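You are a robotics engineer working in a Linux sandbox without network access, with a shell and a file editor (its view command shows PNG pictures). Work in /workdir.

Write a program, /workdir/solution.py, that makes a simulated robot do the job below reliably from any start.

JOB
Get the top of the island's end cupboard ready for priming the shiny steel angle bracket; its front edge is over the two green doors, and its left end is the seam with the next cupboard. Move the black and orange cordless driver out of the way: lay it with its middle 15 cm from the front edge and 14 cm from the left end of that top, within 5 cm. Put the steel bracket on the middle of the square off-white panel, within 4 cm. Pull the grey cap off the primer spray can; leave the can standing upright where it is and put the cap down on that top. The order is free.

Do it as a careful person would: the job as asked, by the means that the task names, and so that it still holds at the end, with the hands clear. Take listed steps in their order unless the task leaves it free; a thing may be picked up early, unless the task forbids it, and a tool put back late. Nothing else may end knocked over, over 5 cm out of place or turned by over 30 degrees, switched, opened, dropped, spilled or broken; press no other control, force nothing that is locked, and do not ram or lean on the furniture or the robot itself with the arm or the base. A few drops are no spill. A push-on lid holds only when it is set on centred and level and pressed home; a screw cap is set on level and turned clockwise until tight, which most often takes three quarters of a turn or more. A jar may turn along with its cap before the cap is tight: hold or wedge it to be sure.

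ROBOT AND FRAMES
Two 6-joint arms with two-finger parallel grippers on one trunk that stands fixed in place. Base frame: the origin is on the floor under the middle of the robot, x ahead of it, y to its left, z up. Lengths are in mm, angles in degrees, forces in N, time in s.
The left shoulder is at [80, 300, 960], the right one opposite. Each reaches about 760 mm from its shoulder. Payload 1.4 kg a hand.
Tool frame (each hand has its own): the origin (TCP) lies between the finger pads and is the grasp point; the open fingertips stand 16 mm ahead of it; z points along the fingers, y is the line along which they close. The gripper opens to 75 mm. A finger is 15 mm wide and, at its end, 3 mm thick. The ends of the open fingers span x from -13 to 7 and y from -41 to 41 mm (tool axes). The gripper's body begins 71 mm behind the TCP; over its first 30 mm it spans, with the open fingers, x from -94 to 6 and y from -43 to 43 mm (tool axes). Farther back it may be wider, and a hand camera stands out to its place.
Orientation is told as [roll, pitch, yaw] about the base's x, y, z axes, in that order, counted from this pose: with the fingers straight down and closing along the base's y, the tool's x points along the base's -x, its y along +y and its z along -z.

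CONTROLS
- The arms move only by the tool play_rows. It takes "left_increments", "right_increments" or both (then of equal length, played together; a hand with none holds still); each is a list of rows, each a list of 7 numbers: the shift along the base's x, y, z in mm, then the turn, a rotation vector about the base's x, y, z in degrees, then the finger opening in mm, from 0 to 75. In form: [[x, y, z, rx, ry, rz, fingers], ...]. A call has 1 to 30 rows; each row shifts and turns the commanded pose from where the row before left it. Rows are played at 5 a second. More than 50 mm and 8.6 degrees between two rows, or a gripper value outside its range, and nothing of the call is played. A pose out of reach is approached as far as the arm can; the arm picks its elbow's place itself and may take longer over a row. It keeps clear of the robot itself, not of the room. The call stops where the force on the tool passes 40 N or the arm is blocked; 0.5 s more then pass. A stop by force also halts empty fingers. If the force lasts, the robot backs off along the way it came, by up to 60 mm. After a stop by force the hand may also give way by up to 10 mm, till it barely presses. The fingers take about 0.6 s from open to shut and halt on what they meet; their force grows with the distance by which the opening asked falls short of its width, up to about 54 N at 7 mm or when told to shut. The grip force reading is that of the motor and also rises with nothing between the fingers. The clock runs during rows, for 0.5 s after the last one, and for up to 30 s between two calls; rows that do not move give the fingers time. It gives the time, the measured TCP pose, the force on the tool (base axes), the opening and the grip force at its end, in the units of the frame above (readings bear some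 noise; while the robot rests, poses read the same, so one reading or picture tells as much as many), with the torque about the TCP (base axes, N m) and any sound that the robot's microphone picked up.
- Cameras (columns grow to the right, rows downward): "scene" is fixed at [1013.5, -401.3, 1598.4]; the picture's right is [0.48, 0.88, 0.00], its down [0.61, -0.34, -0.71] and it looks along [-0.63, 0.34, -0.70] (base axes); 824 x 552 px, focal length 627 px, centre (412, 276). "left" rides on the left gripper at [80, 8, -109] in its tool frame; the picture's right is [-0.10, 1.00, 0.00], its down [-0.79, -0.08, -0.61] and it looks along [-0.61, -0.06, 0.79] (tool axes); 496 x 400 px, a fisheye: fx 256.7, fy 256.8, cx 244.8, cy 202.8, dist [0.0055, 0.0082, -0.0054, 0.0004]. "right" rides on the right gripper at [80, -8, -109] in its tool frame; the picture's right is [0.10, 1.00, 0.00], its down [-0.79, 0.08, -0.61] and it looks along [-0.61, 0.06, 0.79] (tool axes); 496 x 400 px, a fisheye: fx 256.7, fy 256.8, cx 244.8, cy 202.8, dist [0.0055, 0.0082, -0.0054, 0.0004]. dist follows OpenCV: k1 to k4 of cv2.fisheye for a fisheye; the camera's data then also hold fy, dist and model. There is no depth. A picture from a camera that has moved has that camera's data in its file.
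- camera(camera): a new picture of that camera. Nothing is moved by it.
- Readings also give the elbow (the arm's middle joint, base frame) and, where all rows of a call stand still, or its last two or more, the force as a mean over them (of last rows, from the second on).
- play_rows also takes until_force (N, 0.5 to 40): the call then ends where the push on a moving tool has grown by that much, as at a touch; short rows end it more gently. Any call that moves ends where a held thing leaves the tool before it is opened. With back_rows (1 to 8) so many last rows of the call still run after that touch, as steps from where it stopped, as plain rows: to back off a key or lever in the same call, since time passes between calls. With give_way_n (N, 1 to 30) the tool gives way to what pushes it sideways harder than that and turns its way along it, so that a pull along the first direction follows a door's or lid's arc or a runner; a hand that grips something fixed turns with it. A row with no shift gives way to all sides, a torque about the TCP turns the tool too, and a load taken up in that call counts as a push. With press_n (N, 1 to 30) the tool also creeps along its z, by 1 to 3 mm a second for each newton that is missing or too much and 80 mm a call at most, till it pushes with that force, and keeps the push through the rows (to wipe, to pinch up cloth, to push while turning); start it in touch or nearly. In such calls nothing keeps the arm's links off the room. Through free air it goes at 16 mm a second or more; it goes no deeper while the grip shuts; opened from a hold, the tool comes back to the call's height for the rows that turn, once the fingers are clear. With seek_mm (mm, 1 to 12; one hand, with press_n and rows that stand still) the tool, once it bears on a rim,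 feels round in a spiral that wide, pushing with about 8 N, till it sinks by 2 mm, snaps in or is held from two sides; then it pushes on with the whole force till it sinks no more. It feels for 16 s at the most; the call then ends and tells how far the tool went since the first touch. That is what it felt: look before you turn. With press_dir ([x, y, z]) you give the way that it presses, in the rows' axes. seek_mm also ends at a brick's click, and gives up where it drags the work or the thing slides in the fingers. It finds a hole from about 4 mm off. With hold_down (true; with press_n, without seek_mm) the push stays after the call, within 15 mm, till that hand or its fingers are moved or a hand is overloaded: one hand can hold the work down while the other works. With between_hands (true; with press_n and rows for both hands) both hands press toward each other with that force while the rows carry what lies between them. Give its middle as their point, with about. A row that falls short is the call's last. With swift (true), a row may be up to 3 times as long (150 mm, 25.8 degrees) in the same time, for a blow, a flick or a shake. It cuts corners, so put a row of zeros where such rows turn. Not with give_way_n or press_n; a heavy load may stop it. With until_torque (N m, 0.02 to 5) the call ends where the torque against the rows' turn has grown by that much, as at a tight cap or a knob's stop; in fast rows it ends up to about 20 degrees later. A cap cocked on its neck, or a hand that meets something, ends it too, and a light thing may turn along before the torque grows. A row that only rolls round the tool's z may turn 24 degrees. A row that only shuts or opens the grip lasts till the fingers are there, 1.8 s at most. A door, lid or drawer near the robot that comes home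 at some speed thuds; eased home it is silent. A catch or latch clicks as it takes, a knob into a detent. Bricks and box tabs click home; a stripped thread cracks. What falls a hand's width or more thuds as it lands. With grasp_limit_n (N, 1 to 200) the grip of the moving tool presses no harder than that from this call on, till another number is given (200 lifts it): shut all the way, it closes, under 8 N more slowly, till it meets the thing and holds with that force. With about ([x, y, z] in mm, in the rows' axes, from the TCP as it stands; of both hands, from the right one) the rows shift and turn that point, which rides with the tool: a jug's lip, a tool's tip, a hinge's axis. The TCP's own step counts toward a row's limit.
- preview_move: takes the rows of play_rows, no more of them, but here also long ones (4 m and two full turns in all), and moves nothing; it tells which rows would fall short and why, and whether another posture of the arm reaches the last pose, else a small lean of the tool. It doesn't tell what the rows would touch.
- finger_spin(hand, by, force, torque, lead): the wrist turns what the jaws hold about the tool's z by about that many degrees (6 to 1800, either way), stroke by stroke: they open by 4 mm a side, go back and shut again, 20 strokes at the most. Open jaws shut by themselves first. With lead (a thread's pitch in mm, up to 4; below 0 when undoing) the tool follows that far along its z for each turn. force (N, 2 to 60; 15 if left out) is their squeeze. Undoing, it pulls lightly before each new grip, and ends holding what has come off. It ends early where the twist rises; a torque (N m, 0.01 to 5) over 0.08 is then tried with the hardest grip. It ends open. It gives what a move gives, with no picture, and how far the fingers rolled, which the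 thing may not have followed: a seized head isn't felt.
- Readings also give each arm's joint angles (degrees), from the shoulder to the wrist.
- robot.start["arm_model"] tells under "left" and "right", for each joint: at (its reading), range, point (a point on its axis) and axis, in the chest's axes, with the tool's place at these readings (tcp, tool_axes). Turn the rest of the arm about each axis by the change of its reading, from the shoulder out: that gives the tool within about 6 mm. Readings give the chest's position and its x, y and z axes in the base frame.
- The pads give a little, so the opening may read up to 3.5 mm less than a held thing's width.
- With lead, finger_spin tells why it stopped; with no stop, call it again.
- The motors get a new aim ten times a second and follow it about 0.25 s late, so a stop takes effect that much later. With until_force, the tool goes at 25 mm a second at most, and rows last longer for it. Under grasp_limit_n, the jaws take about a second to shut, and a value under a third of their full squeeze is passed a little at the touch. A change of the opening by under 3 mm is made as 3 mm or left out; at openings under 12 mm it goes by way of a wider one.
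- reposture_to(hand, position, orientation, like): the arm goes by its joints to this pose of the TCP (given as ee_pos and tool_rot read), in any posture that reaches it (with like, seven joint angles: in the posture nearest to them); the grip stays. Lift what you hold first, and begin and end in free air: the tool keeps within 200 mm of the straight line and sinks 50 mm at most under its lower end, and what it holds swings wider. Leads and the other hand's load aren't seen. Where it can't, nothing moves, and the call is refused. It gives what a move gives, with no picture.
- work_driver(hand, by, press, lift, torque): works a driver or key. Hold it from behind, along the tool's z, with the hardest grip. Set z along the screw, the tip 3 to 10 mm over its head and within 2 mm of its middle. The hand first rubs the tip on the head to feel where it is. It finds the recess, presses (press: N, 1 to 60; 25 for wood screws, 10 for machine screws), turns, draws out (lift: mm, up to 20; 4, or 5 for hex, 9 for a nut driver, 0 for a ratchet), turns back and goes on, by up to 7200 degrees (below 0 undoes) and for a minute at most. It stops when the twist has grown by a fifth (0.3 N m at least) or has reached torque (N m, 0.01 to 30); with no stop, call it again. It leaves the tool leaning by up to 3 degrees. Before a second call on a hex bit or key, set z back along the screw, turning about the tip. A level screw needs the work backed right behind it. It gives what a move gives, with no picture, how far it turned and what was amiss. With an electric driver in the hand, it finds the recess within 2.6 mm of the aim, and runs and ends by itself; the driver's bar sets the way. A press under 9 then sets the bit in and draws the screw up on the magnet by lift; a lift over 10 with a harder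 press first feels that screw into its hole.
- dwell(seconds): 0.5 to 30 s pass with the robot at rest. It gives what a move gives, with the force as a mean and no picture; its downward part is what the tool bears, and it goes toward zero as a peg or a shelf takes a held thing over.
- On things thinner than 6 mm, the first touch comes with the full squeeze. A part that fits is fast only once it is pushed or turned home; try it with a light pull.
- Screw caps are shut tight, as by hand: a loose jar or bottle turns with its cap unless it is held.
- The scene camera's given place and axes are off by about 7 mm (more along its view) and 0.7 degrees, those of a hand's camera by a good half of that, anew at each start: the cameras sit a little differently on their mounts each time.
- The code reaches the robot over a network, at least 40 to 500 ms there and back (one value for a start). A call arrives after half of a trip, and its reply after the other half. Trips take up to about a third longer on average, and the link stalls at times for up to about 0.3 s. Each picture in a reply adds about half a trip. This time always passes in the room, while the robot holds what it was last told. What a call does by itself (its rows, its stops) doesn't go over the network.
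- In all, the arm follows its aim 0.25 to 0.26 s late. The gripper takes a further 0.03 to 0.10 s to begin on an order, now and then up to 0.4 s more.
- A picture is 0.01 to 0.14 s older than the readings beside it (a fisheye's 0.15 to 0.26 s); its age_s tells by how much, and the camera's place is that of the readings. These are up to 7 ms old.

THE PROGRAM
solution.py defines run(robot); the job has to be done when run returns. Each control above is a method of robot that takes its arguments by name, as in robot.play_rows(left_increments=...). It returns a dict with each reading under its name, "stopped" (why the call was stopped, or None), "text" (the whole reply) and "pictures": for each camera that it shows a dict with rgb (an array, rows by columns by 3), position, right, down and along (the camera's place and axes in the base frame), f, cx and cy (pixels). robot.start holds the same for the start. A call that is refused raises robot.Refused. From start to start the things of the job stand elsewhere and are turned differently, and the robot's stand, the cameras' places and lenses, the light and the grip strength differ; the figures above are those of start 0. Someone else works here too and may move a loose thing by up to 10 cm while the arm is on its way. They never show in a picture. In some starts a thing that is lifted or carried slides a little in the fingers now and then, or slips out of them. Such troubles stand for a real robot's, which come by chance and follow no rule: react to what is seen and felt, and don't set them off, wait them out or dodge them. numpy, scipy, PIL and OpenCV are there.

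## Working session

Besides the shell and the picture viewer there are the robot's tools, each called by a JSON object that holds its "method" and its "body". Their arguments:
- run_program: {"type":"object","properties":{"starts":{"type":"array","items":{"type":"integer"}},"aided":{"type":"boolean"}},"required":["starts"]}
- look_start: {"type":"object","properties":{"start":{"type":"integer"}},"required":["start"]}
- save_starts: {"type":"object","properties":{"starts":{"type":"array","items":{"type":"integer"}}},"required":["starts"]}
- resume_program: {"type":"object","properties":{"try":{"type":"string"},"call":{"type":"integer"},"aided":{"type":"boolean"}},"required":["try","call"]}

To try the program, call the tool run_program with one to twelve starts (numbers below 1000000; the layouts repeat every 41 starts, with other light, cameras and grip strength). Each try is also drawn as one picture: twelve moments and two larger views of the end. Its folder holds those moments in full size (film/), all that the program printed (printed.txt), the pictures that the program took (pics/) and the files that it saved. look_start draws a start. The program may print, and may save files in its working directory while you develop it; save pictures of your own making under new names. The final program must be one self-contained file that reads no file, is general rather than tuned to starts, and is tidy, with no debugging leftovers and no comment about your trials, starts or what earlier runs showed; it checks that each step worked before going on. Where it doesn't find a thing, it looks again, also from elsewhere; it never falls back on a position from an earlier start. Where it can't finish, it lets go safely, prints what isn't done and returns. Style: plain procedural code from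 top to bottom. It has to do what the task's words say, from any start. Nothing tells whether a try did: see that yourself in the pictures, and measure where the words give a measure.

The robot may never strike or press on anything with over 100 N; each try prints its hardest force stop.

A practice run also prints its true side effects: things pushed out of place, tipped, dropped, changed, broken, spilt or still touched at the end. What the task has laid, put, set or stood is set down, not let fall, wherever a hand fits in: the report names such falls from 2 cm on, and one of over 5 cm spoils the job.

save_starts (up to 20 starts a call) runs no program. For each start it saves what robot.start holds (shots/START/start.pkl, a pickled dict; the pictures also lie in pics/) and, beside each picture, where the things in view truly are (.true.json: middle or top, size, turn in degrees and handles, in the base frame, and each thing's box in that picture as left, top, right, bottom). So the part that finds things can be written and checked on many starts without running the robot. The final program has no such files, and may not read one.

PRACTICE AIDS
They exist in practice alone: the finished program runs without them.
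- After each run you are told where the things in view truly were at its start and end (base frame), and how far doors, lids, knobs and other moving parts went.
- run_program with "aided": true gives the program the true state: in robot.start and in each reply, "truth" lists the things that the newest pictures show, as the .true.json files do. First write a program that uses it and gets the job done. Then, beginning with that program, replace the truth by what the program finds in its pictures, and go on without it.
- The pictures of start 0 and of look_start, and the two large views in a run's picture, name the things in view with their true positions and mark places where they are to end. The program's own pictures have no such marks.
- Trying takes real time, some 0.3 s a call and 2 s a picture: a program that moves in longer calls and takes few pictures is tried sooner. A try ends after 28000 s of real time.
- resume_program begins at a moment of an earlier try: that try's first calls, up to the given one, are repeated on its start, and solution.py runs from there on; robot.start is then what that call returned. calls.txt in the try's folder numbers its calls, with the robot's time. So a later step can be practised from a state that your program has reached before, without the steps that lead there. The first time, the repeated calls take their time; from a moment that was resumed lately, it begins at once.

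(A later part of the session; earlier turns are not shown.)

View /workdir/dev/c.png

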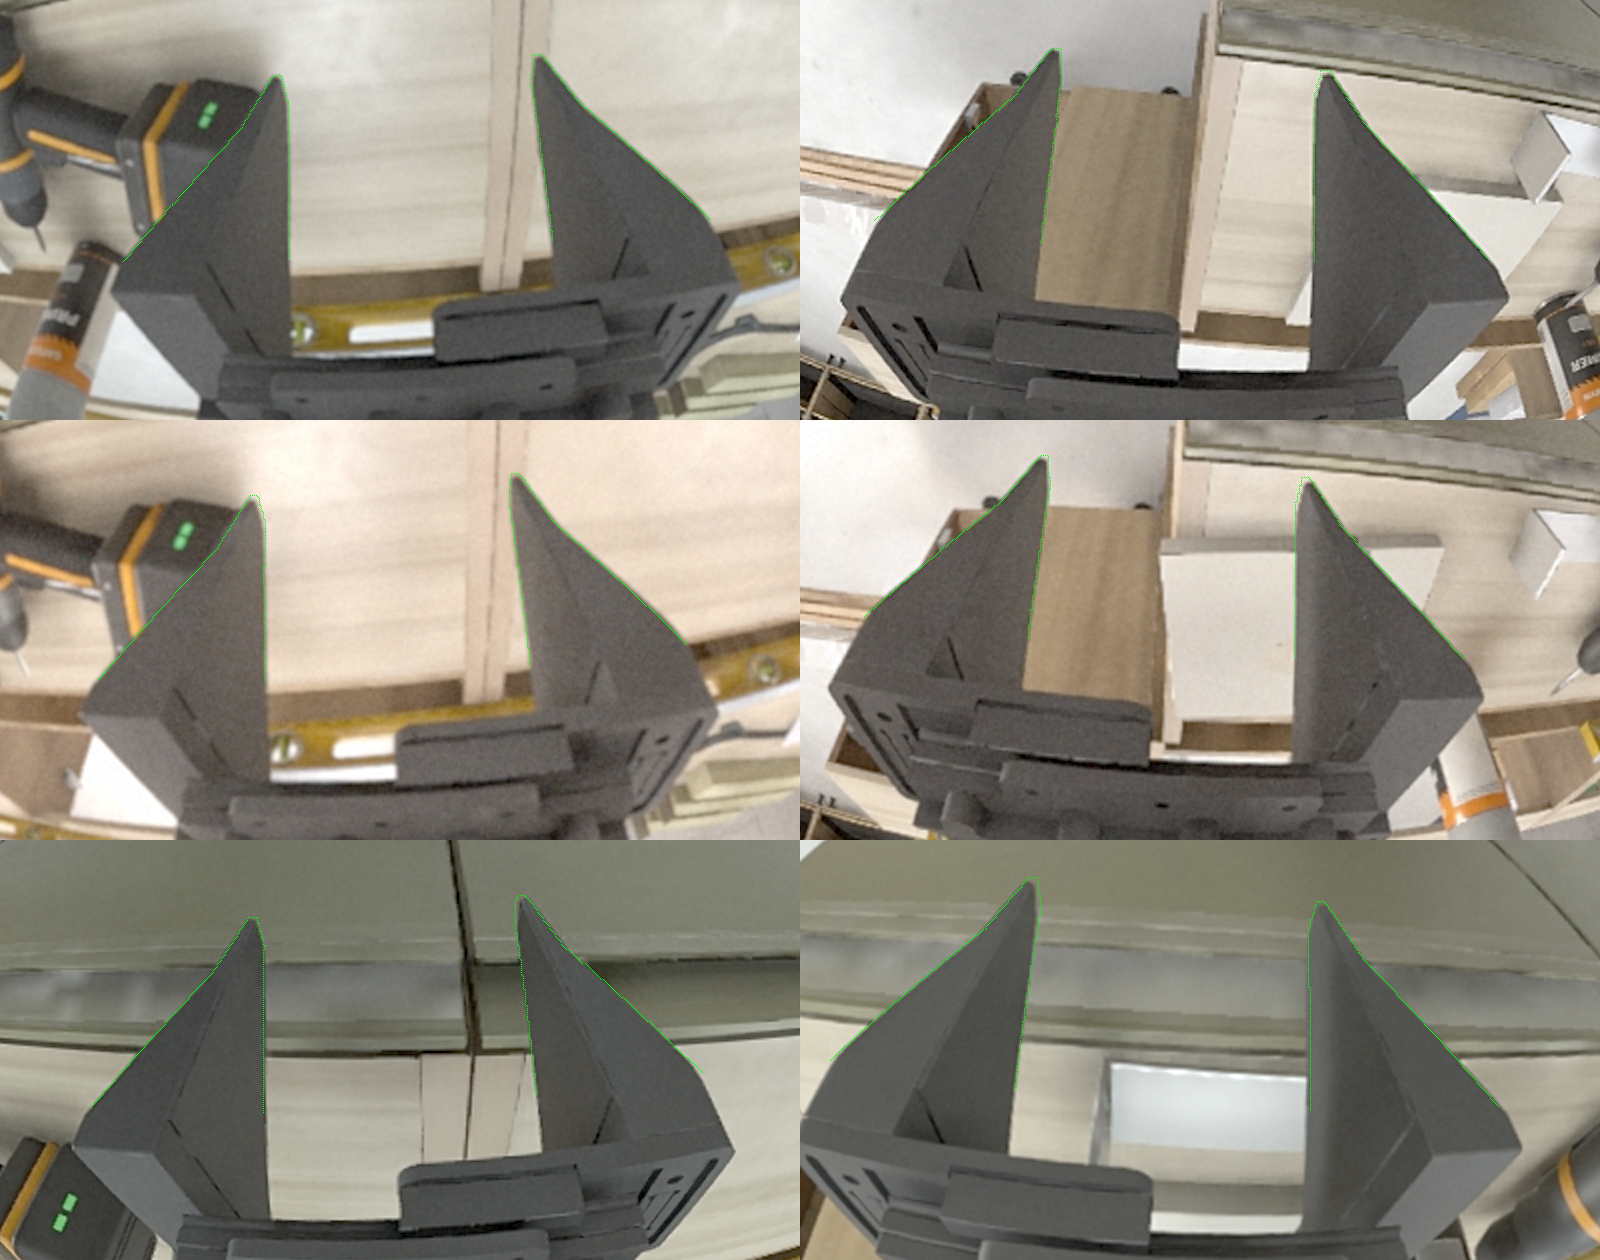

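```bash
cd /workdir; ls; ls src dev runs; cat src/a_head.py src/b_shapes.py
```

```text
dev
pics
runs
shots
solution.py
src
start0
dev:
build.sh
c.png
c2.png
common.py
crop.py
kin.py
last.sh
m0.png
m1.png
sol.py
t_mount.py
tab.py
x1.py
x2.py
x3.py
xlib.py

runs:
002_start1
003_start0
004_start0
005_start0

src:
a_head.py
b_shapes.py
c_see.py
"""Readies the top of the island's end cupboard for priming a steel bracket.

The driver is laid aside, the cap is pulled off the spray can and put down, and the
bracket is set on the panel. Things are found by fitting their shapes to the edges in
the pictures: roughly with the scene camera, then finely with the hand that takes them.

Lengths are in mm, angles in degrees, forces in N.
A place of a thing is [x, y, z of its foot, yaw].
A pose of a hand is [x, y, z, yaw, roll, dip]: roll is the slope of the line along which
the fingers close, and dip turns them about that line, from level (0) to down (90).
"""
import itertools

import cv2
import numpy as np
from scipy.spatial import ConvexHull
from scipy.spatial.transform import Rotation

HANDS = ("left", "right")
UP = np.array([0.0, 0.0, 1.0])
TOP_Z, TOP_DEPTH, TOP_LENGTH = 870.0, 300.0, 836.0
PANEL_THICK, CAP_FOOT, CAP_HEIGHT, CAN_RADIUS = 18.0, 147.0, 51.0, 33.0


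# ---------------------------------------------------------------- shapes

# Each paint: how its lightness and warmth stand out from the surroundings, and how much
# a contrast of any kind counts at its edge. The first row is the surroundings.
DARK, ORANGE, GREY, LABEL, PALE, RIM, STEEL, FINGER, COVER = range(1, 10)
PAINTS = np.array([[0, 0, 0], [-2, 0, 0], [-0.3, 2, 0], [0, -3, 0.4], [0, 0, 1],
                   [1, -6, 0.3], [0, -4, 0.4], [0, -3, 0.7], [-3, 0, 0], [0, 0, 0]])


def solid(paint, points):
    """A convex solid: its paint, its corners and the planes of its faces."""
    points = np.array(points, float)
    return paint, points, np.unique(ConvexHull(points).equations.round(4), axis=0)


def box(paint, xs, ys, zs):
    return solid(paint, list(itertools.product(xs, ys, zs)))


def round_solid(paint, profile, lying_at=None):
    """A solid of (height, radius) rings: upright, or lying along x at the given y and z."""
    angles = np.linspace(0, 2 * np.pi, 24, endpoint=False)
    points = np.array([(r * np.cos(a), r * np.sin(a), h) for h, r in profile for a in angles])
    return solid(paint, points if lying_at is None else points[:, ::-1] + (0, *lying_at))


def cap_solid(foot):
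    return round_solid(GREY, [(foot, 33), (foot + 47, 33), (foot + CAP_HEIGHT, 30)])


def finger_solids(width):
    """The fingers and the plate behind them, in the tool frame."""
    solids = [box(COVER, (-94, 7), (-64, 64), (-110, -55))]
    rings = [(15, -4, 2.5), (-10, -21, 6.5), (-55, -49, 24.5)]
    for side, pair in itertools.product((1, -1), (rings[:2], rings[1:])):
        solids.append(solid(FINGER, [(x, side * (width / 2 + y), z) for z, back, thick in pair
                                     for x, y in ((6, 0), (6, thick), (back, 0), (back, 2))]))
    return solids


HEAD = (-56.5, 30)
CAN_BODY = [round_solid(LABEL, [(0, 33), (129, 33)]), round_solid(ORANGE, [(129, 33), (145, 33)])]
SHAPES = {
    "driver": [round_solid(DARK, [(-72, 28), (-66, 29.5), (40, 29.5), (55, 26), (72, 26)], HEAD),
               round_solid(DARK, [(72, 24), (100, 24), (118, 13)], HEAD),
               round_solid(ORANGE, [(-47, 31), (-40, 31)], HEAD),
               round_solid(ORANGE, [(23, 31), (30, 31)], HEAD),
               box(DARK, (-21, 16), (-30, 62), (19, 49)), box(DARK, (20, 36), (-22, 3), (25, 39)),
               box(ORANGE, (-6.5, 1.5), (-21, 49), (45, 51)),
               box(DARK, (-37, 59), (62, 81), (4, 69)), box(ORANGE, (-41, 64), (81, 89), (2, 72)),
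               box(DARK, (-43, 67), (89, 145), (2, 74))],
    "bracket": [box(STEEL, (-57, 57), (-25, 25), (0, 3)), box(STEEL, (-60, -57), (-25, 25), (0, 50)),
                box(STEEL, (57, 60), (-25, 25), (0, 50))],
    "panel": [box(RIM, (-100, 100), (-100, 100), (0, 17.5)),
              box(PALE, (-100, 100), (-100, 100), (17.5, PANEL_THICK))],
    "can": CAN_BODY + [cap_solid(145 + 2)],
    "open can": CAN_BODY + [round_solid(LABEL, [(145, 32), (156, 27), (164, 16)])],
    "cap": [cap_solid(0)],
}
# The turn after which a thing looks the same again.
SYMMETRY = {"driver": 360, "bracket": 180, "panel": 90, "can": 0, "open can": 0, "cap": 0}


def spin(yaw):
    """The matrices of turns about the vertical."""
    c, s = np.cos(np.radians(yaw)), np.sin(np.radians(yaw))
    o = np.zeros_like(c)
    return np.stack([c, -s, o, s, c, o, o, o, o + 1], -1).reshape(np.shape(yaw) + (3, 3))


def to_base(place, points):
    return np.asarray(points, float) @ spin(place[3]).T + place[:3]


def to_local(place, points):
    return (np.asarray(points, float) - place[:3]) @ spin(place[3])


def turn_matrix(vector):
    return Rotation.from_rotvec(vector, degrees=True).as_matrix()


def wrap(angle, period=360):
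    return (angle + period / 2) % period - period / 2
```

```bash
cd /workdir; cat src/c_see.py; cat dev/common.py dev/t_mount.py dev/build.sh dev/last.sh
```

```text
# ---------------------------------------------------------------- seeing

def make_view(picture):
    """A picture made ready for fitting: its lens, pixel rays, lightness and warmth."""
    rgb = np.log(picture["rgb"].astype(np.float32) + 16)
    view = {"at": np.array(picture["position"], float), "dist": picture.get("dist"),
            "axes": np.array([picture[k] for k in ("right", "down", "along")], float),
            "focal": np.array([picture["f"], picture.get("fy", picture["f"])], float),
            "centre": np.array([picture["cx"], picture["cy"]], float),
            "tones": np.dstack([rgb.mean(2), rgb[..., 0] - rgb[..., 2]]),
            "free": np.full(rgb.shape[:2], 1e5, np.float32)}
    flat = (np.dstack(np.indices(rgb.shape[:2])[::-1]) - view["centre"]) / view["focal"]
    if view["dist"] is None:
        rays = np.dstack([flat, np.ones(flat.shape[:2])])
    else:
        angles = np.linspace(0, 1.5, 200)
        radius = np.linalg.norm(flat, axis=2) + 1e-9
        angle = np.interp(radius, fisheye_radius(view, angles), angles)
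        rays = np.dstack([flat * (np.sin(angle) / radius)[..., None], np.cos(angle)])
        view["free"][radius > 1.03] = 0
    view["rays"] = (rays / np.linalg.norm(rays, axis=2, keepdims=True)).astype(np.float32)
    view["free"][[0, -1]] = view["free"][:, [0, -1]] = 0
    return view


def fisheye_radius(view, angle):
    k1, k2, k3, k4 = (float(k) for k in view["dist"])
    square = angle * angle
    return angle * (1 + square * (k1 + square * (k2 + square * (k3 + square * k4))))


def to_pixels(view, seen):
    """The pixels of points that are given in the camera's own axes."""
    if view["dist"] is None:
        scale = 1 / np.maximum(seen[..., 2], 1)
    else:
        off_axis = np.hypot(seen[..., 0], seen[..., 1]) + 1e-6
        scale = fisheye_radius(view, np.minimum(np.arctan2(off_axis, seen[..., 2]), 1.8)) / off_axis
    return seen[..., :2] * scale[..., None] * view["focal"].astype(seen.dtype) \
        + view["centre"].astype(seen.dtype)


def project(view, points):
    return to_pixels(view, (points - view["at"]) @ view["axes"].T)


def sample(image, pixels):
    """The image's values at a table of pixels, zero outside of it."""
    return cv2.remap(image, pixels.astype(np.float32), None, cv2.INTER_LINEAR)


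def render(view, solids, place):
    """For each pixel the number of the solid that it shows (-1: none) and its distance."""
    height, width = view["free"].shape
    which = np.full((height, width), -1)
    depth = np.full((height, width), 1e5, np.float32)
    eye = to_local(place, view["at"])
    for number, (_, points, planes) in enumerate(solids):
        pixels = project(view, to_base(place, points))
        margin = 2 + 0.15 * np.ptp(pixels, axis=0).max()
        low = np.clip(pixels.min(0) - margin, 0, (width, height)).astype(int)
        high = np.clip(pixels.max(0) + margin, 0, (width, height)).astype(int)
        window = np.s_[low[1]:high[1], low[0]:high[0]]
        rays = view["rays"][window]
        enter = np.zeros(rays.shape[:2], np.float32)
        leave = enter + 1e5
        for plane in planes:
            slope = rays @ (view["axes"] @ spin(place[3]) @ plane[:3]).astype(np.float32) + 1e-9
            reach = np.float32(-plane[:3] @ eye - plane[3]) / slope
            enter = np.where(slope < 0, np.maximum(enter, reach), enter)
            leave = np.where(slope > 0, np.minimum(leave, reach), leave)
        hit = (enter < leave) & (enter < depth[window])
        which[window][hit] = number
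        depth[window][hit] = enter[hit]
    return which, depth


def hide(view, solids, place, grow):
    """Marks what lies behind the solids, and so many pixels around them, as hidden."""
    depth = render(view, solids, place)[1]
    view["free"] = np.minimum(view["free"], cv2.erode(depth, np.ones((2 * grow + 1,) * 2, np.uint8)))


def hide_balls(view, centres, radii):
    distances = np.linalg.norm(centres - view["at"], axis=1)
    pixels = project(view, centres)
    depth = np.full_like(view["free"], 1e5)
    for i in np.argsort(-distances):
        if np.abs(pixels[i]).max() < 3000 and distances[i] > radii[i]:
            size = int(view["focal"][0] * (radii[i] + 8) / distances[i])
            cv2.circle(depth, tuple(int(v) for v in pixels[i]), size, float(distances[i] - radii[i]), -1)
    view["free"] = np.minimum(view["free"], depth)


def outline(view, solids, place, count):
    """Points on the edges that the solids would show: where each lies on the thing, its
    outward direction in the picture, and the contrast that is to be expected across it."""
    which, depth = render(view, solids, place)
    paints = np.array([paint for paint, _, _ in solids] + [0])
    shown = paints[which]
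    found = []
    for step in ((0, 1), (1, 0)):
        first = np.s_[:which.shape[0] - step[0], :which.shape[1] - step[1]]
        second = np.s_[step[0]:, step[1]:]
        a, b = shown[first], shown[second]
        edge = (a != b) | ((a == STEEL) & (which[first] != which[second]))
        edge &= (a != COVER) & (b != COVER) & (a * b != ORANGE * LABEL)
        one = np.argwhere(edge)
        other = one + step
        swap = (depth[tuple(other.T)] < depth[tuple(one.T)])[:, None]
        found.append(np.hstack([np.where(swap, other, one), np.where(swap, one, other)]))
    found = np.vstack(found)
    found = found[np.unique(np.linspace(0, len(found) - 1, min(count, len(found))).astype(int))]
    inner, outer = tuple(found[:, :2].T), tuple(found[:, 2:].T)
    offsets = np.indices((7, 7)).reshape(2, -1).T - 3
    patch = np.clip(found[:, None, :2] + offsets, 0, np.array(which.shape) - 1)
    beyond = which[patch[..., 0], patch[..., 1]] != which[inner][:, None]
    beyond &= shown[patch[..., 0], patch[..., 1]] == shown[outer][:, None]
    normals = (beyond @ offsets + 0.01 * (found[:, 2:] - found[:, :2]))[:, ::-1]
    normals /= np.linalg.norm(normals, axis=1, keepdims=True) + 1e-9
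    rays = (view["rays"][inner] + view["rays"][outer]) / 2 @ view["axes"]
    points = to_local(place, view["at"] + rays * depth[inner][:, None])
    own, behind = PAINTS[shown[inner]], PAINTS[shown[outer]]
    expected = np.c_[own[:, :2] - behind[:, :2], np.maximum(own[:, 2], behind[:, 2])]
    return points, normals, expected.astype(np.float32)


def edge_strength(change, expected):
    """How well a change of lightness and warmth across an edge suits the expected contrast."""
    signed = change[..., 0] * expected[..., 0] + change[..., 1] * expected[..., 1]
    plain = np.hypot(2.5 * change[..., 0], 4 * change[..., 1])
    return np.maximum(signed + expected[..., 2] * plain, 0)


def search(view, name, centre, shifts, yaws):
    """The likeliest few places of a thing among the given shifts from a centre and yaws."""
    blur = 3 * view["focal"][0] / np.linalg.norm(centre - view["at"])
    image = np.dstack([cv2.GaussianBlur(view["tones"], (0, 0), blur), view["free"]])
    moved = (shifts @ view["axes"].T).astype(np.float32)
    scores = np.zeros((len(yaws), len(shifts)))
    for row, yaw in enumerate(yaws):
        place = np.r_[centre, yaw]
        points, normals, expected = outline(view, SHAPES[name], place, 90)
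        if len(points) < 20:
            continue
        seen = ((to_base(place, points) - view["at"]) @ view["axes"].T).astype(np.float32)
        seen = seen[:, None] + moved
        pixels, across = to_pixels(view, seen), (1.7 * blur * normals[:, None]).astype(np.float32)
        inner, outer = sample(image, pixels - across), sample(image, pixels + across)
        visible = np.minimum(inner[..., 2], outer[..., 2]) > seen[..., 2]
        strength = np.tanh(edge_strength(inner - outer, expected[:, None]))
        scores[row] = (strength * visible).sum(0) / (0.7 * visible.sum(0) + 0.3 * len(points))
    places = []
    while len(places) < 4 and scores.max() > 0:
        row, column = np.unravel_index(scores.argmax(), scores.shape)
        places.append(np.r_[centre + shifts[column], yaws[row]])
        alike = np.abs(wrap(np.array(yaws) - yaws[row], SYMMETRY[name] or 360)) < 25
        scores[np.ix_(alike, np.linalg.norm(shifts - shifts[column], axis=1) < 20)] = 0
    return places


def tilted(view, state):
    """The view with its camera turned about the hand by the state's last two numbers."""
    turn, pivot = turn_matrix([state[4], state[5], 0]), view.get("pivot", view["at"])
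    return dict(view, at=pivot + turn @ (view["at"] - pivot), axes=view["axes"] @ turn.T)


def refine(view, solids, state, prior, slack):
    """Slides a shape onto the picture's edges. The state is its place and the tilt of the
    camera; slack says how far each number may stray from the prior.
    Returns the state and how much of the outline the picture bears out (0 to 1)."""
    state, image = np.array(state, float), cv2.GaussianBlur(view["tones"], (0, 0), 0.7)
    pixel = np.linalg.norm(state[:3] - view["at"]) / view["focal"][0]
    for reach in (*np.geomspace(np.clip(7 / pixel, 3, 9), 1.2, 4), 1.0):
        camera = tilted(view, state)
        points, normals, expected = outline(camera, solids, state[:4], 400)
        if len(points) < 20:
            return state, 0.0
        pixels = project(camera, to_base(state, points))
        distances = np.linalg.norm(to_base(state, points) - camera["at"], axis=1)
        visible = sample(view["free"], pixels[None])[0] > distances
        steps = np.arange(-int(3 * reach), int(3 * reach) + 0.1, 0.5)
        line = pixels[:, None] + steps[:, None] * normals[:, None]
        across, along = normals[:, None], normals[:, None, ::-1] * (1, -1)
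        change = sum(sample(image, line - across + k * along) - sample(image, line + across + k * along)
                     for k in (-1.5, 0, 1.5)) / 3
        strength = edge_strength(change, expected[:, None])
        strength *= visible[:, None] & (sample(view["free"], line) > distances[:, None])
        pull = (strength / (strength.max(1, keepdims=True) + 0.15)) ** 2
        slopes = np.array([((project(tilted(view, state + d), to_base(state + d, points)) - pixels)
                            * normals).sum(1) * 10 for d in np.eye(6) / 10]).T
        step = np.zeros(6)
        for _ in range(8):
            weights = pull * np.exp(-0.5 * ((steps - (slopes @ step)[:, None]) / reach) ** 2)
            total = weights.sum(1)
            trusted = slopes.T * total / (total + 0.5) * 100 / len(points) / reach ** 2
            step = np.linalg.solve(trusted @ slopes + np.diag(slack ** -2.0),
                                   trusted @ (weights @ steps / (total + 1e-9))
                                   + (prior - state) / slack ** 2)
        state += step
    on_edge = np.abs(steps - (slopes @ step)[:, None]) <= 1
    borne = np.tanh(2.5 * (strength * on_edge).max(1))
    return state, borne.sum() / (0.8 * visible.sum() + 0.2 * len(points))


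def locate(view, name, centre, shifts, yaws, tilt=(0, 0)):
    """The state of the best fit of a thing around a centre, and its score."""
    prior = np.r_[centre, 0, tilt]
    by_hand = "pivot" in view
    slack = np.array([300, 300, 10, 300, 2.5, 2.5] if by_hand else [300, 300, 0.01, 300, 0.01, 0.01])
    if not SYMMETRY[name]:
        slack[3] = 0.01
    best = prior, 0.0
    for place in search(tilted(view, prior), name, centre, shifts, yaws):
        prior[3] = place[3]
        fit = refine(view, SHAPES[name], np.r_[place, tilt], prior, slack)
        best = max(best, fit, key=lambda pair: pair[1])
    return best


def grid(xs, ys, zs=(0,)):
    return np.array(list(itertools.product(xs, ys, zs)), float)


def find_top(view):
    """The place of the top's front left corner (x along its depth) and the fit's score."""
    xs, ys = np.arange(100.0, 900, 2), np.arange(-800.0, 800, 2)
    flat = np.dstack([*np.meshgrid(xs, ys, indexing="ij"), np.full((len(xs), len(ys)), TOP_Z)])
    deep, long = int(TOP_DEPTH / 2), int(TOP_LENGTH / 2)
    rows, columns = np.arange(20, len(xs) - deep - 20), np.arange(long + 20, len(ys) - 20)
    best = None, 0.0
    for yaw in np.arange(-10, 10.1, 1.0):
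        points = flat @ spin(yaw).T
        pixels = project(view, points)
        visible = sample(view["free"], pixels) > np.linalg.norm(points - view["at"], axis=2)
        visible = cv2.erode(visible.astype(np.float32), np.ones((5, 5), np.uint8))
        tones = sample(view["tones"], pixels)
        wood = np.clip(tones[..., 1] / 0.08 - 0.5, 0, 1) * np.clip((tones[..., 0] - 4.4) / 0.4, 0, 1)
        wood = cv2.blur(wood * visible, (long, deep))
        lines = []
        for axis, size in ((0, (long // 4, 1)), (1, (1, deep - 10))):
            change = (np.roll(tones, 1, axis) - np.roll(tones, -1, axis)) * visible[..., None]
            change = np.tanh(edge_strength(cv2.blur(change, size), np.array([0, 0, 2.0])))
            lines.append(cv2.dilate(change.astype(np.float32), np.ones((3, 3), np.uint8)))
        lengthwise, crosswise = cv2.blur(lines[0], (long * 3 // 4, 1)), lines[1]
        terms = [(lengthwise, x, -long // 2, w) for x, w in ((0, 2), (deep - 4, 1), (deep, 1))]
        terms += [(crosswise, deep // 2, y, 0.8) for y in (9, 0, -9, 9 - long, -long)]
        terms += [(wood, deep // 2, -long // 2, 4)]
        score = sum(w * image[np.ix_(rows + x, columns + y)] for image, x, y, w in terms) / 12
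        row, column = np.unravel_index(score.argmax(), score.shape)
        if score[row, column] > best[1]:
            best = np.r_[points[rows[row], columns[column]], yaw], float(score[row, column])
    return best


def find_mount(view, tool_at, tool_axes):
    """Where a hand's camera really sits in the tool frame, from how it sees the open fingers."""
    own = dict(view, at=(view["at"] - tool_at) @ tool_axes, axes=view["axes"] @ tool_axes)
    slack = np.array([4, 4, 4, 0.01, 0.01, 0.01])
    fits = [refine(own, finger_solids(75), np.r_[shift, 0, 0, 0], np.zeros(6), slack)
            for shift in grid((-3, 3), (-3, 3))]
    state, score = max(fits, key=lambda pair: pair[1])
    return own["at"] - state[:3], score

import json,pickle,glob,os
import numpy as np, cv2
from scipy.spatial.transform import Rotation as Rot
from scipy.optimize import least_squares
np.set_printoptions(precision=1,suppress=True,linewidth=170)
def axes(p): return np.array([p['right'],p['down'],p['along']],float)
def proj(p,P,R=None,c=None):
    R=axes(p) if R is None else R; c=np.array(p['position']) if c is None else c
    q=(np.asarray(P,float)-c)@R.T
    if 'dist' in p:
        r=np.hypot(q[...,0],q[...,1])+1e-9; th=np.arctan2(r,q[...,2]); k=p['dist']
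        d=th*(1+k[0]*th**2+k[1]*th**4+k[2]*th**6+k[3]*th**8)/r
        return np.stack([p['cx']+p['f']*d*q[...,0],p['cy']+p['fy']*d*q[...,1]],-1)
    return np.stack([p['cx']+p['f']*q[...,0]/q[...,2],p['cy']+p['f']*q[...,1]/q[...,2]],-1)
def corners(t):
    s=np.array(t['size'])/2
    c=np.array([[a,b,d] for a in(-1,1) for b in(-1,1) for d in(-1,1)])*s
    R=Rot.from_euler('xz',[t.get('tilt',0),t['yaw']],degrees=True).as_matrix()
    return c@R.T+t['centre']
def truecam(p,things):
    ts=[t for t in things if 'size' in t and 'box' in t and 'centre' in t and (t.get('tilt',0)==0 or 'driver' in t['name'] or 'battery' in t['name'])]
    R0=axes(p); c0=np.array(p['position'])
    def res(v):
        R=R0@Rot.from_rotvec(v[:3],degrees=True).as_matrix().T
        out=[]
        for t in ts:
            u=proj(p,corners(t),R,c0+v[3:])
            out+=list(np.r_[u.min(0),u.max(0)]-t['box'])
        return np.r_[out,v[:3]*0.01,v[3:]*0.005]
    r=least_squares(res,np.zeros(6),loss='soft_l1')
    return r.x,np.sqrt(np.mean(r.fun**2)),len(ts)
def toolR(rpy):
    return Rot.from_euler('xyz',rpy,degrees=True).as_matrix()@np.diag([-1,1,-1.])
def load(s):
    d=pickle.load(open(f'/workdir/shots/{s}/start.pkl','rb'))
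    t={}
    for c in('left','right','scene'):
        t.update({x['name']:x for x in json.load(open(f'/workdir/shots/{s}/pics/000_{c}.true.json'))['things']})
    return d,t
def rect(p,z,xr,yr,s,R=None,c=None):
    xs=np.arange(xr[1],xr[0],-1/s); ys=np.arange(yr[1],yr[0],-1/s)
    X,Y=np.meshgrid(xs,ys,indexing='ij')
    u=proj(p,np.stack([X,Y,X*0+z],-1),R,c).astype(np.float32)
    return cv2.remap(np.ascontiguousarray(p['rgb'][:,:,::-1]),u[...,0],u[...,1],cv2.INTER_CUBIC)
def grid(im,xr,yr,s,step=50):
    for x in range(int(np.ceil(xr[0]/step))*step,int(xr[1]),step):
        r=int((xr[1]-x)*s); cv2.line(im,(0,r),(10,r),(255,0,0),1); cv2.putText(im,str(x),(12,r+4),0,0.4,(255,0,0),1)
    for y in range(int(np.ceil(yr[0]/step))*step,int(yr[1]),step):
        r=int((yr[1]-y)*s); cv2.line(im,(r,0),(r,10),(255,0,0),1); cv2.putText(im,str(y),(r-10,22),0,0.4,(255,0,0),1)
    return im
def loadpic(path):
    p=json.load(open(path[:-4]+'.json')); p['rgb']=cv2.imread(path)[:,:,::-1].copy()
    for k in('position','right','down','along','dist'):
        if k in p: p[k]=np.array(p[k])
    return p
import sys,time; sys.path.insert(0,'/workdir/dev')
from common import *
import sol
from sol import *
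def draw(view,solids,state,im,col=(0,255,0)):
    cam=tilted(view,state); pts,n,e=outline(cam,solids,state[:4],1500)
    for u in project(cam,to_base(state,pts)): 
        k=im.shape[1]/view['free'].shape[1]
        cv2.circle(im,(int((u[0]+.5)*k),int((u[1]+.5)*k)),0,col,-1)
if __name__=='__main__':
  ims=[]; M={'left':[],'right':[]}
  for s in range(20):
    d,t=load(s); o=''
    for c in HANDS:
        t0=time.time(); v=make_view(d['pictures'][c]); P=np.array(d[c+'_ee_pos']); R=toolR(d[c+'_tool_rot'])
        m,sc=find_mount(v,P,R); nom=(v['at']-P)@R; M[c].append(m-nom)
        o+=f'{c} {m-nom} {sc:.2f} {time.time()-t0:.1f}s  '
        if s in(0,10,12):
            im=cv2.resize(d['pictures'][c]['rgb'][:,:,::-1],None,fx=2,fy=2,interpolation=cv2.INTER_CUBIC); im=(255*(im/255.)**0.6).astype(np.uint8)
            draw(dict(v,at=m,axes=v['axes']@R),finger_solids(75),np.zeros(6),im); ims.append(im[280:700,100:900])
    print(s,o)
  for c in M: print(np.mean(M[c],0),np.std(M[c],0))
  cv2.imwrite('dev/c.png',np.vstack([np.hstack(ims[i*2:i*2+2]) for i in range(3)]))
#!/bin/bash
cd /workdir; cat src/[a-z]_*.py > dev/sol.py
#!/bin/bash
d=$(ls -d /workdir/runs/* | tail -1); echo $d; cat $d/printed.txt | sed 's/  */ /g' | cut -c1-${1:-260}
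```

```bash
cd /workdir; cat dev/xlib.py dev/kin.py dev/x3.py
```

```text
import numpy as np, cv2, pickle
from scipy.spatial.transform import Rotation as Rot
np.set_printoptions(precision=1,suppress=True,linewidth=170)
DOWN=np.diag([-1.,1.,-1.])
def toolR(rpy): return Rot.from_euler('xyz',rpy,degrees=True).as_matrix()@DOWN
def axes_of(p): return Rot.from_euler('ZXY',[p[3],p[4],p[5]-90],degrees=True).as_matrix()@DOWN
def pose_of(r,h):
    a=Rot.from_euler('xyz',r[h+'_tool_rot'],degrees=True).as_euler('ZXY',degrees=True)
    return np.r_[r[h+'_ee_pos'],a[0],a[1],a[2]+90]
S={}; LOG=[]
def init(robot):
    S['last']=robot.start; S['w']={h:75. for h in('left','right')}
def rows_to(h,pose,step,ang):
    p0=pose_of(S['last'],h); d=np.array(pose,float)-p0
    n=int(max(1,np.ceil(np.linalg.norm(d[:3])/step),np.ceil(np.abs(d[3:]).sum()/ang)))
    ps=[p0+d*i/n for i in range(n+1)]
    return [[*(b-a)[:3],*Rot.from_matrix(axes_of(b)@axes_of(a).T).as_rotvec(degrees=True),S['w'][h]] for a,b in zip(ps,ps[1:])]
def show(tag,r,hs,pose=None):
    ex=[l for l in r['text'].split('\n') if not l.startswith(('left_','right_','chest','clock','left joints','right joints'))]
    for h in hs:
        p=pose_of(r,h)
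        print(tag,h[0],'t',r['clock'],p,('err %s'%(p-pose)) if pose is not None else '','F',r[h+'_wrist_force'],r.get(h+'_mean force'),'T',r[h+'_torque'],'w',r[h+'_width'],r[h+'_gripper_force'],r['stopped'] or '',ex or '')
def play(robot,tag='',pose=None,**kw):
    for k in('left_increments','right_increments'):
        if k in kw: kw[k]=[[float(x) for x in r] for r in kw[k]]
    r=robot.play_rows(**kw); S['last']=r
    show(tag,r,[h for h in('left','right') if h+'_increments' in kw],pose)
    return r
def go(robot,h,pose,step=35,ang=7,hold=2,tag='',**kw):
    rows=rows_to(h,pose,step,ang)+[[0]*6+[S['w'][h]]]*hold
    for i in range(0,len(rows),30):
        r=play(robot,tag,pose,**{h+'_increments':rows[i:i+30]},**kw)
        if r['stopped']: break
    return r
def grip(robot,h,w,n=4,**kw):
    S['w'][h]=w
    return play(robot,'grip',None,**{h+'_increments':[[0]*6+[w]]*n},**kw)
def snap(robot,c,tag=''):
    r=robot.camera(camera=c)
    LOG.append((tag,c,r,S['last']))
    pickle.dump(LOG,open('log.pkl','wb'))
    return r
def truth(robot,*names):
    r=robot.camera(camera='scene')
    for t in r['truth']:
        if t['name'] in names: print('   TRUE',t['name'],t['centre'],t.get('yaw'),t.get('tilt'),t.get('foot_top_z'),t.get('now'))
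import numpy as np
from scipy.spatial.transform import Rotation as Rot
DOWN=np.diag([-1.,1.,-1.])
SIDE={'left':1.,'right':-1.}
UP=np.array([0,0,1.])
def axes_of(p):
    p=np.asarray(p,float)
    return (Rot.from_euler('ZXY',(p[...,3:]-[0,0,90]).reshape(-1,3),degrees=True).as_matrix()@DOWN).reshape(p.shape[:-1]+(3,3))
def ik(h,P,R):
    x,z=R[...,0],R[...,2]
    W=P-43.7*x-166.5*z; B=np.array([60,300*SIDE[h],960.])
    az=np.arctan2(W[...,1]-B[1],W[...,0]-B[0])
    e=np.stack([np.cos(az),np.sin(az),0*az],-1); n=np.cross(UP,e)
    side=np.arcsin(np.clip((z*n).sum(-1),-1,1))
    u=(z-np.sin(side)[...,None]*n)/np.cos(side)[...,None]
    phi=np.arctan2((u*e).sum(-1),u[...,2])%(2*np.pi)
    J5=W-73.9*u; Sh=B+20*e
    r=((J5-Sh)*e).sum(-1); hh=J5[...,2]-960; D=np.hypot(r,hh)
    a,b=264.,252.2
    bend=np.arccos(np.clip((D*D-a*a-b*b)/(2*a*b),-1,1))
    j2=np.arctan2(r,hh)-np.arctan2(b*np.sin(bend),a+b*np.cos(bend))
    j4=bend+np.radians(13.76); j5=phi-j2-j4
    x0=np.cross(n,u); roll=np.arctan2((np.cross(x0,x)*z).sum(-1),(x0*x).sum(-1))
    El=Sh+a*(np.sin(j2)[...,None]*e+np.cos(j2)[...,None]*UP)
    q=np.stack([az,j2,j4,j5,side,roll],-1)
    pts=np.stack([B+0*e,Sh,El,J5,W,W],-2); ax=np.stack([UP+0*e,n,n,n,-x0,z],-2)
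    return q,pts,ax,D
def jac(P,pts,ax):
    return np.concatenate([np.cross(ax,(P[...,None,:]-pts)/1000),ax],-1)
KP=np.array([80,80,80,40,10,10.])
def give(h,pose,F):
    q,pts,ax,D=ik(h,pose[:3],axes_of(pose)); J=jac(pose[:3],pts,ax)
    v=J.T@((J[:,:3]@F)/KP)
    return np.r_[v[:3]*1000,np.degrees(v[3:])]
def run(robot):
    init(robot)
    print(robot.preview_move(left_increments=[[0,0,10,0,0,0,75]])['text'])
    def at(z,yaw,pitch,back,up=0): return [576-back*np.cos(np.radians(yaw)),-17-back*np.sin(np.radians(yaw)),z+up,yaw,0,pitch]
    for back in(30,5):
        go(robot,'right',at(972,70,12,back),step=12); go(robot,'right',at(972,70,12,back))
    snap(robot,'right'); grip(robot,'right',0); truth(robot,'spray can','lid'); snap(robot,'right')
    for back in(30,5):
        go(robot,'left',at(1046,-65,30,back,back*.3),step=12); go(robot,'left',at(1046,-65,30,back,back*.3))
    snap(robot,'left'); snap(robot,'scene'); grip(robot,'left',0); truth(robot,'spray can','lid'); snap(robot,'left')
    pl,pr=pose_of(S['last'],'left'),pose_of(S['last'],'right')
    print(give('left',pl,UP*4),give('right',pr,-UP*4))
    for i in range(12):
        a=give('left',pl,UP*4)/4; b=give('right',pr,-UP*3)/4
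        r=play(robot,'pull%d'%(4*i+4),None,left_increments=[[*a,0]]*4+[[0]*7]*2,right_increments=[[*b,0]]*4+[[0]*7]*2)
        truth(robot,'spray can','lid')
        if r['stopped'] or r['left_ee_pos'][2]-r['right_ee_pos'][2]>pl[2]-pr[2]+25: break
    snap(robot,'scene'); snap(robot,'left'); snap(robot,'right')
```

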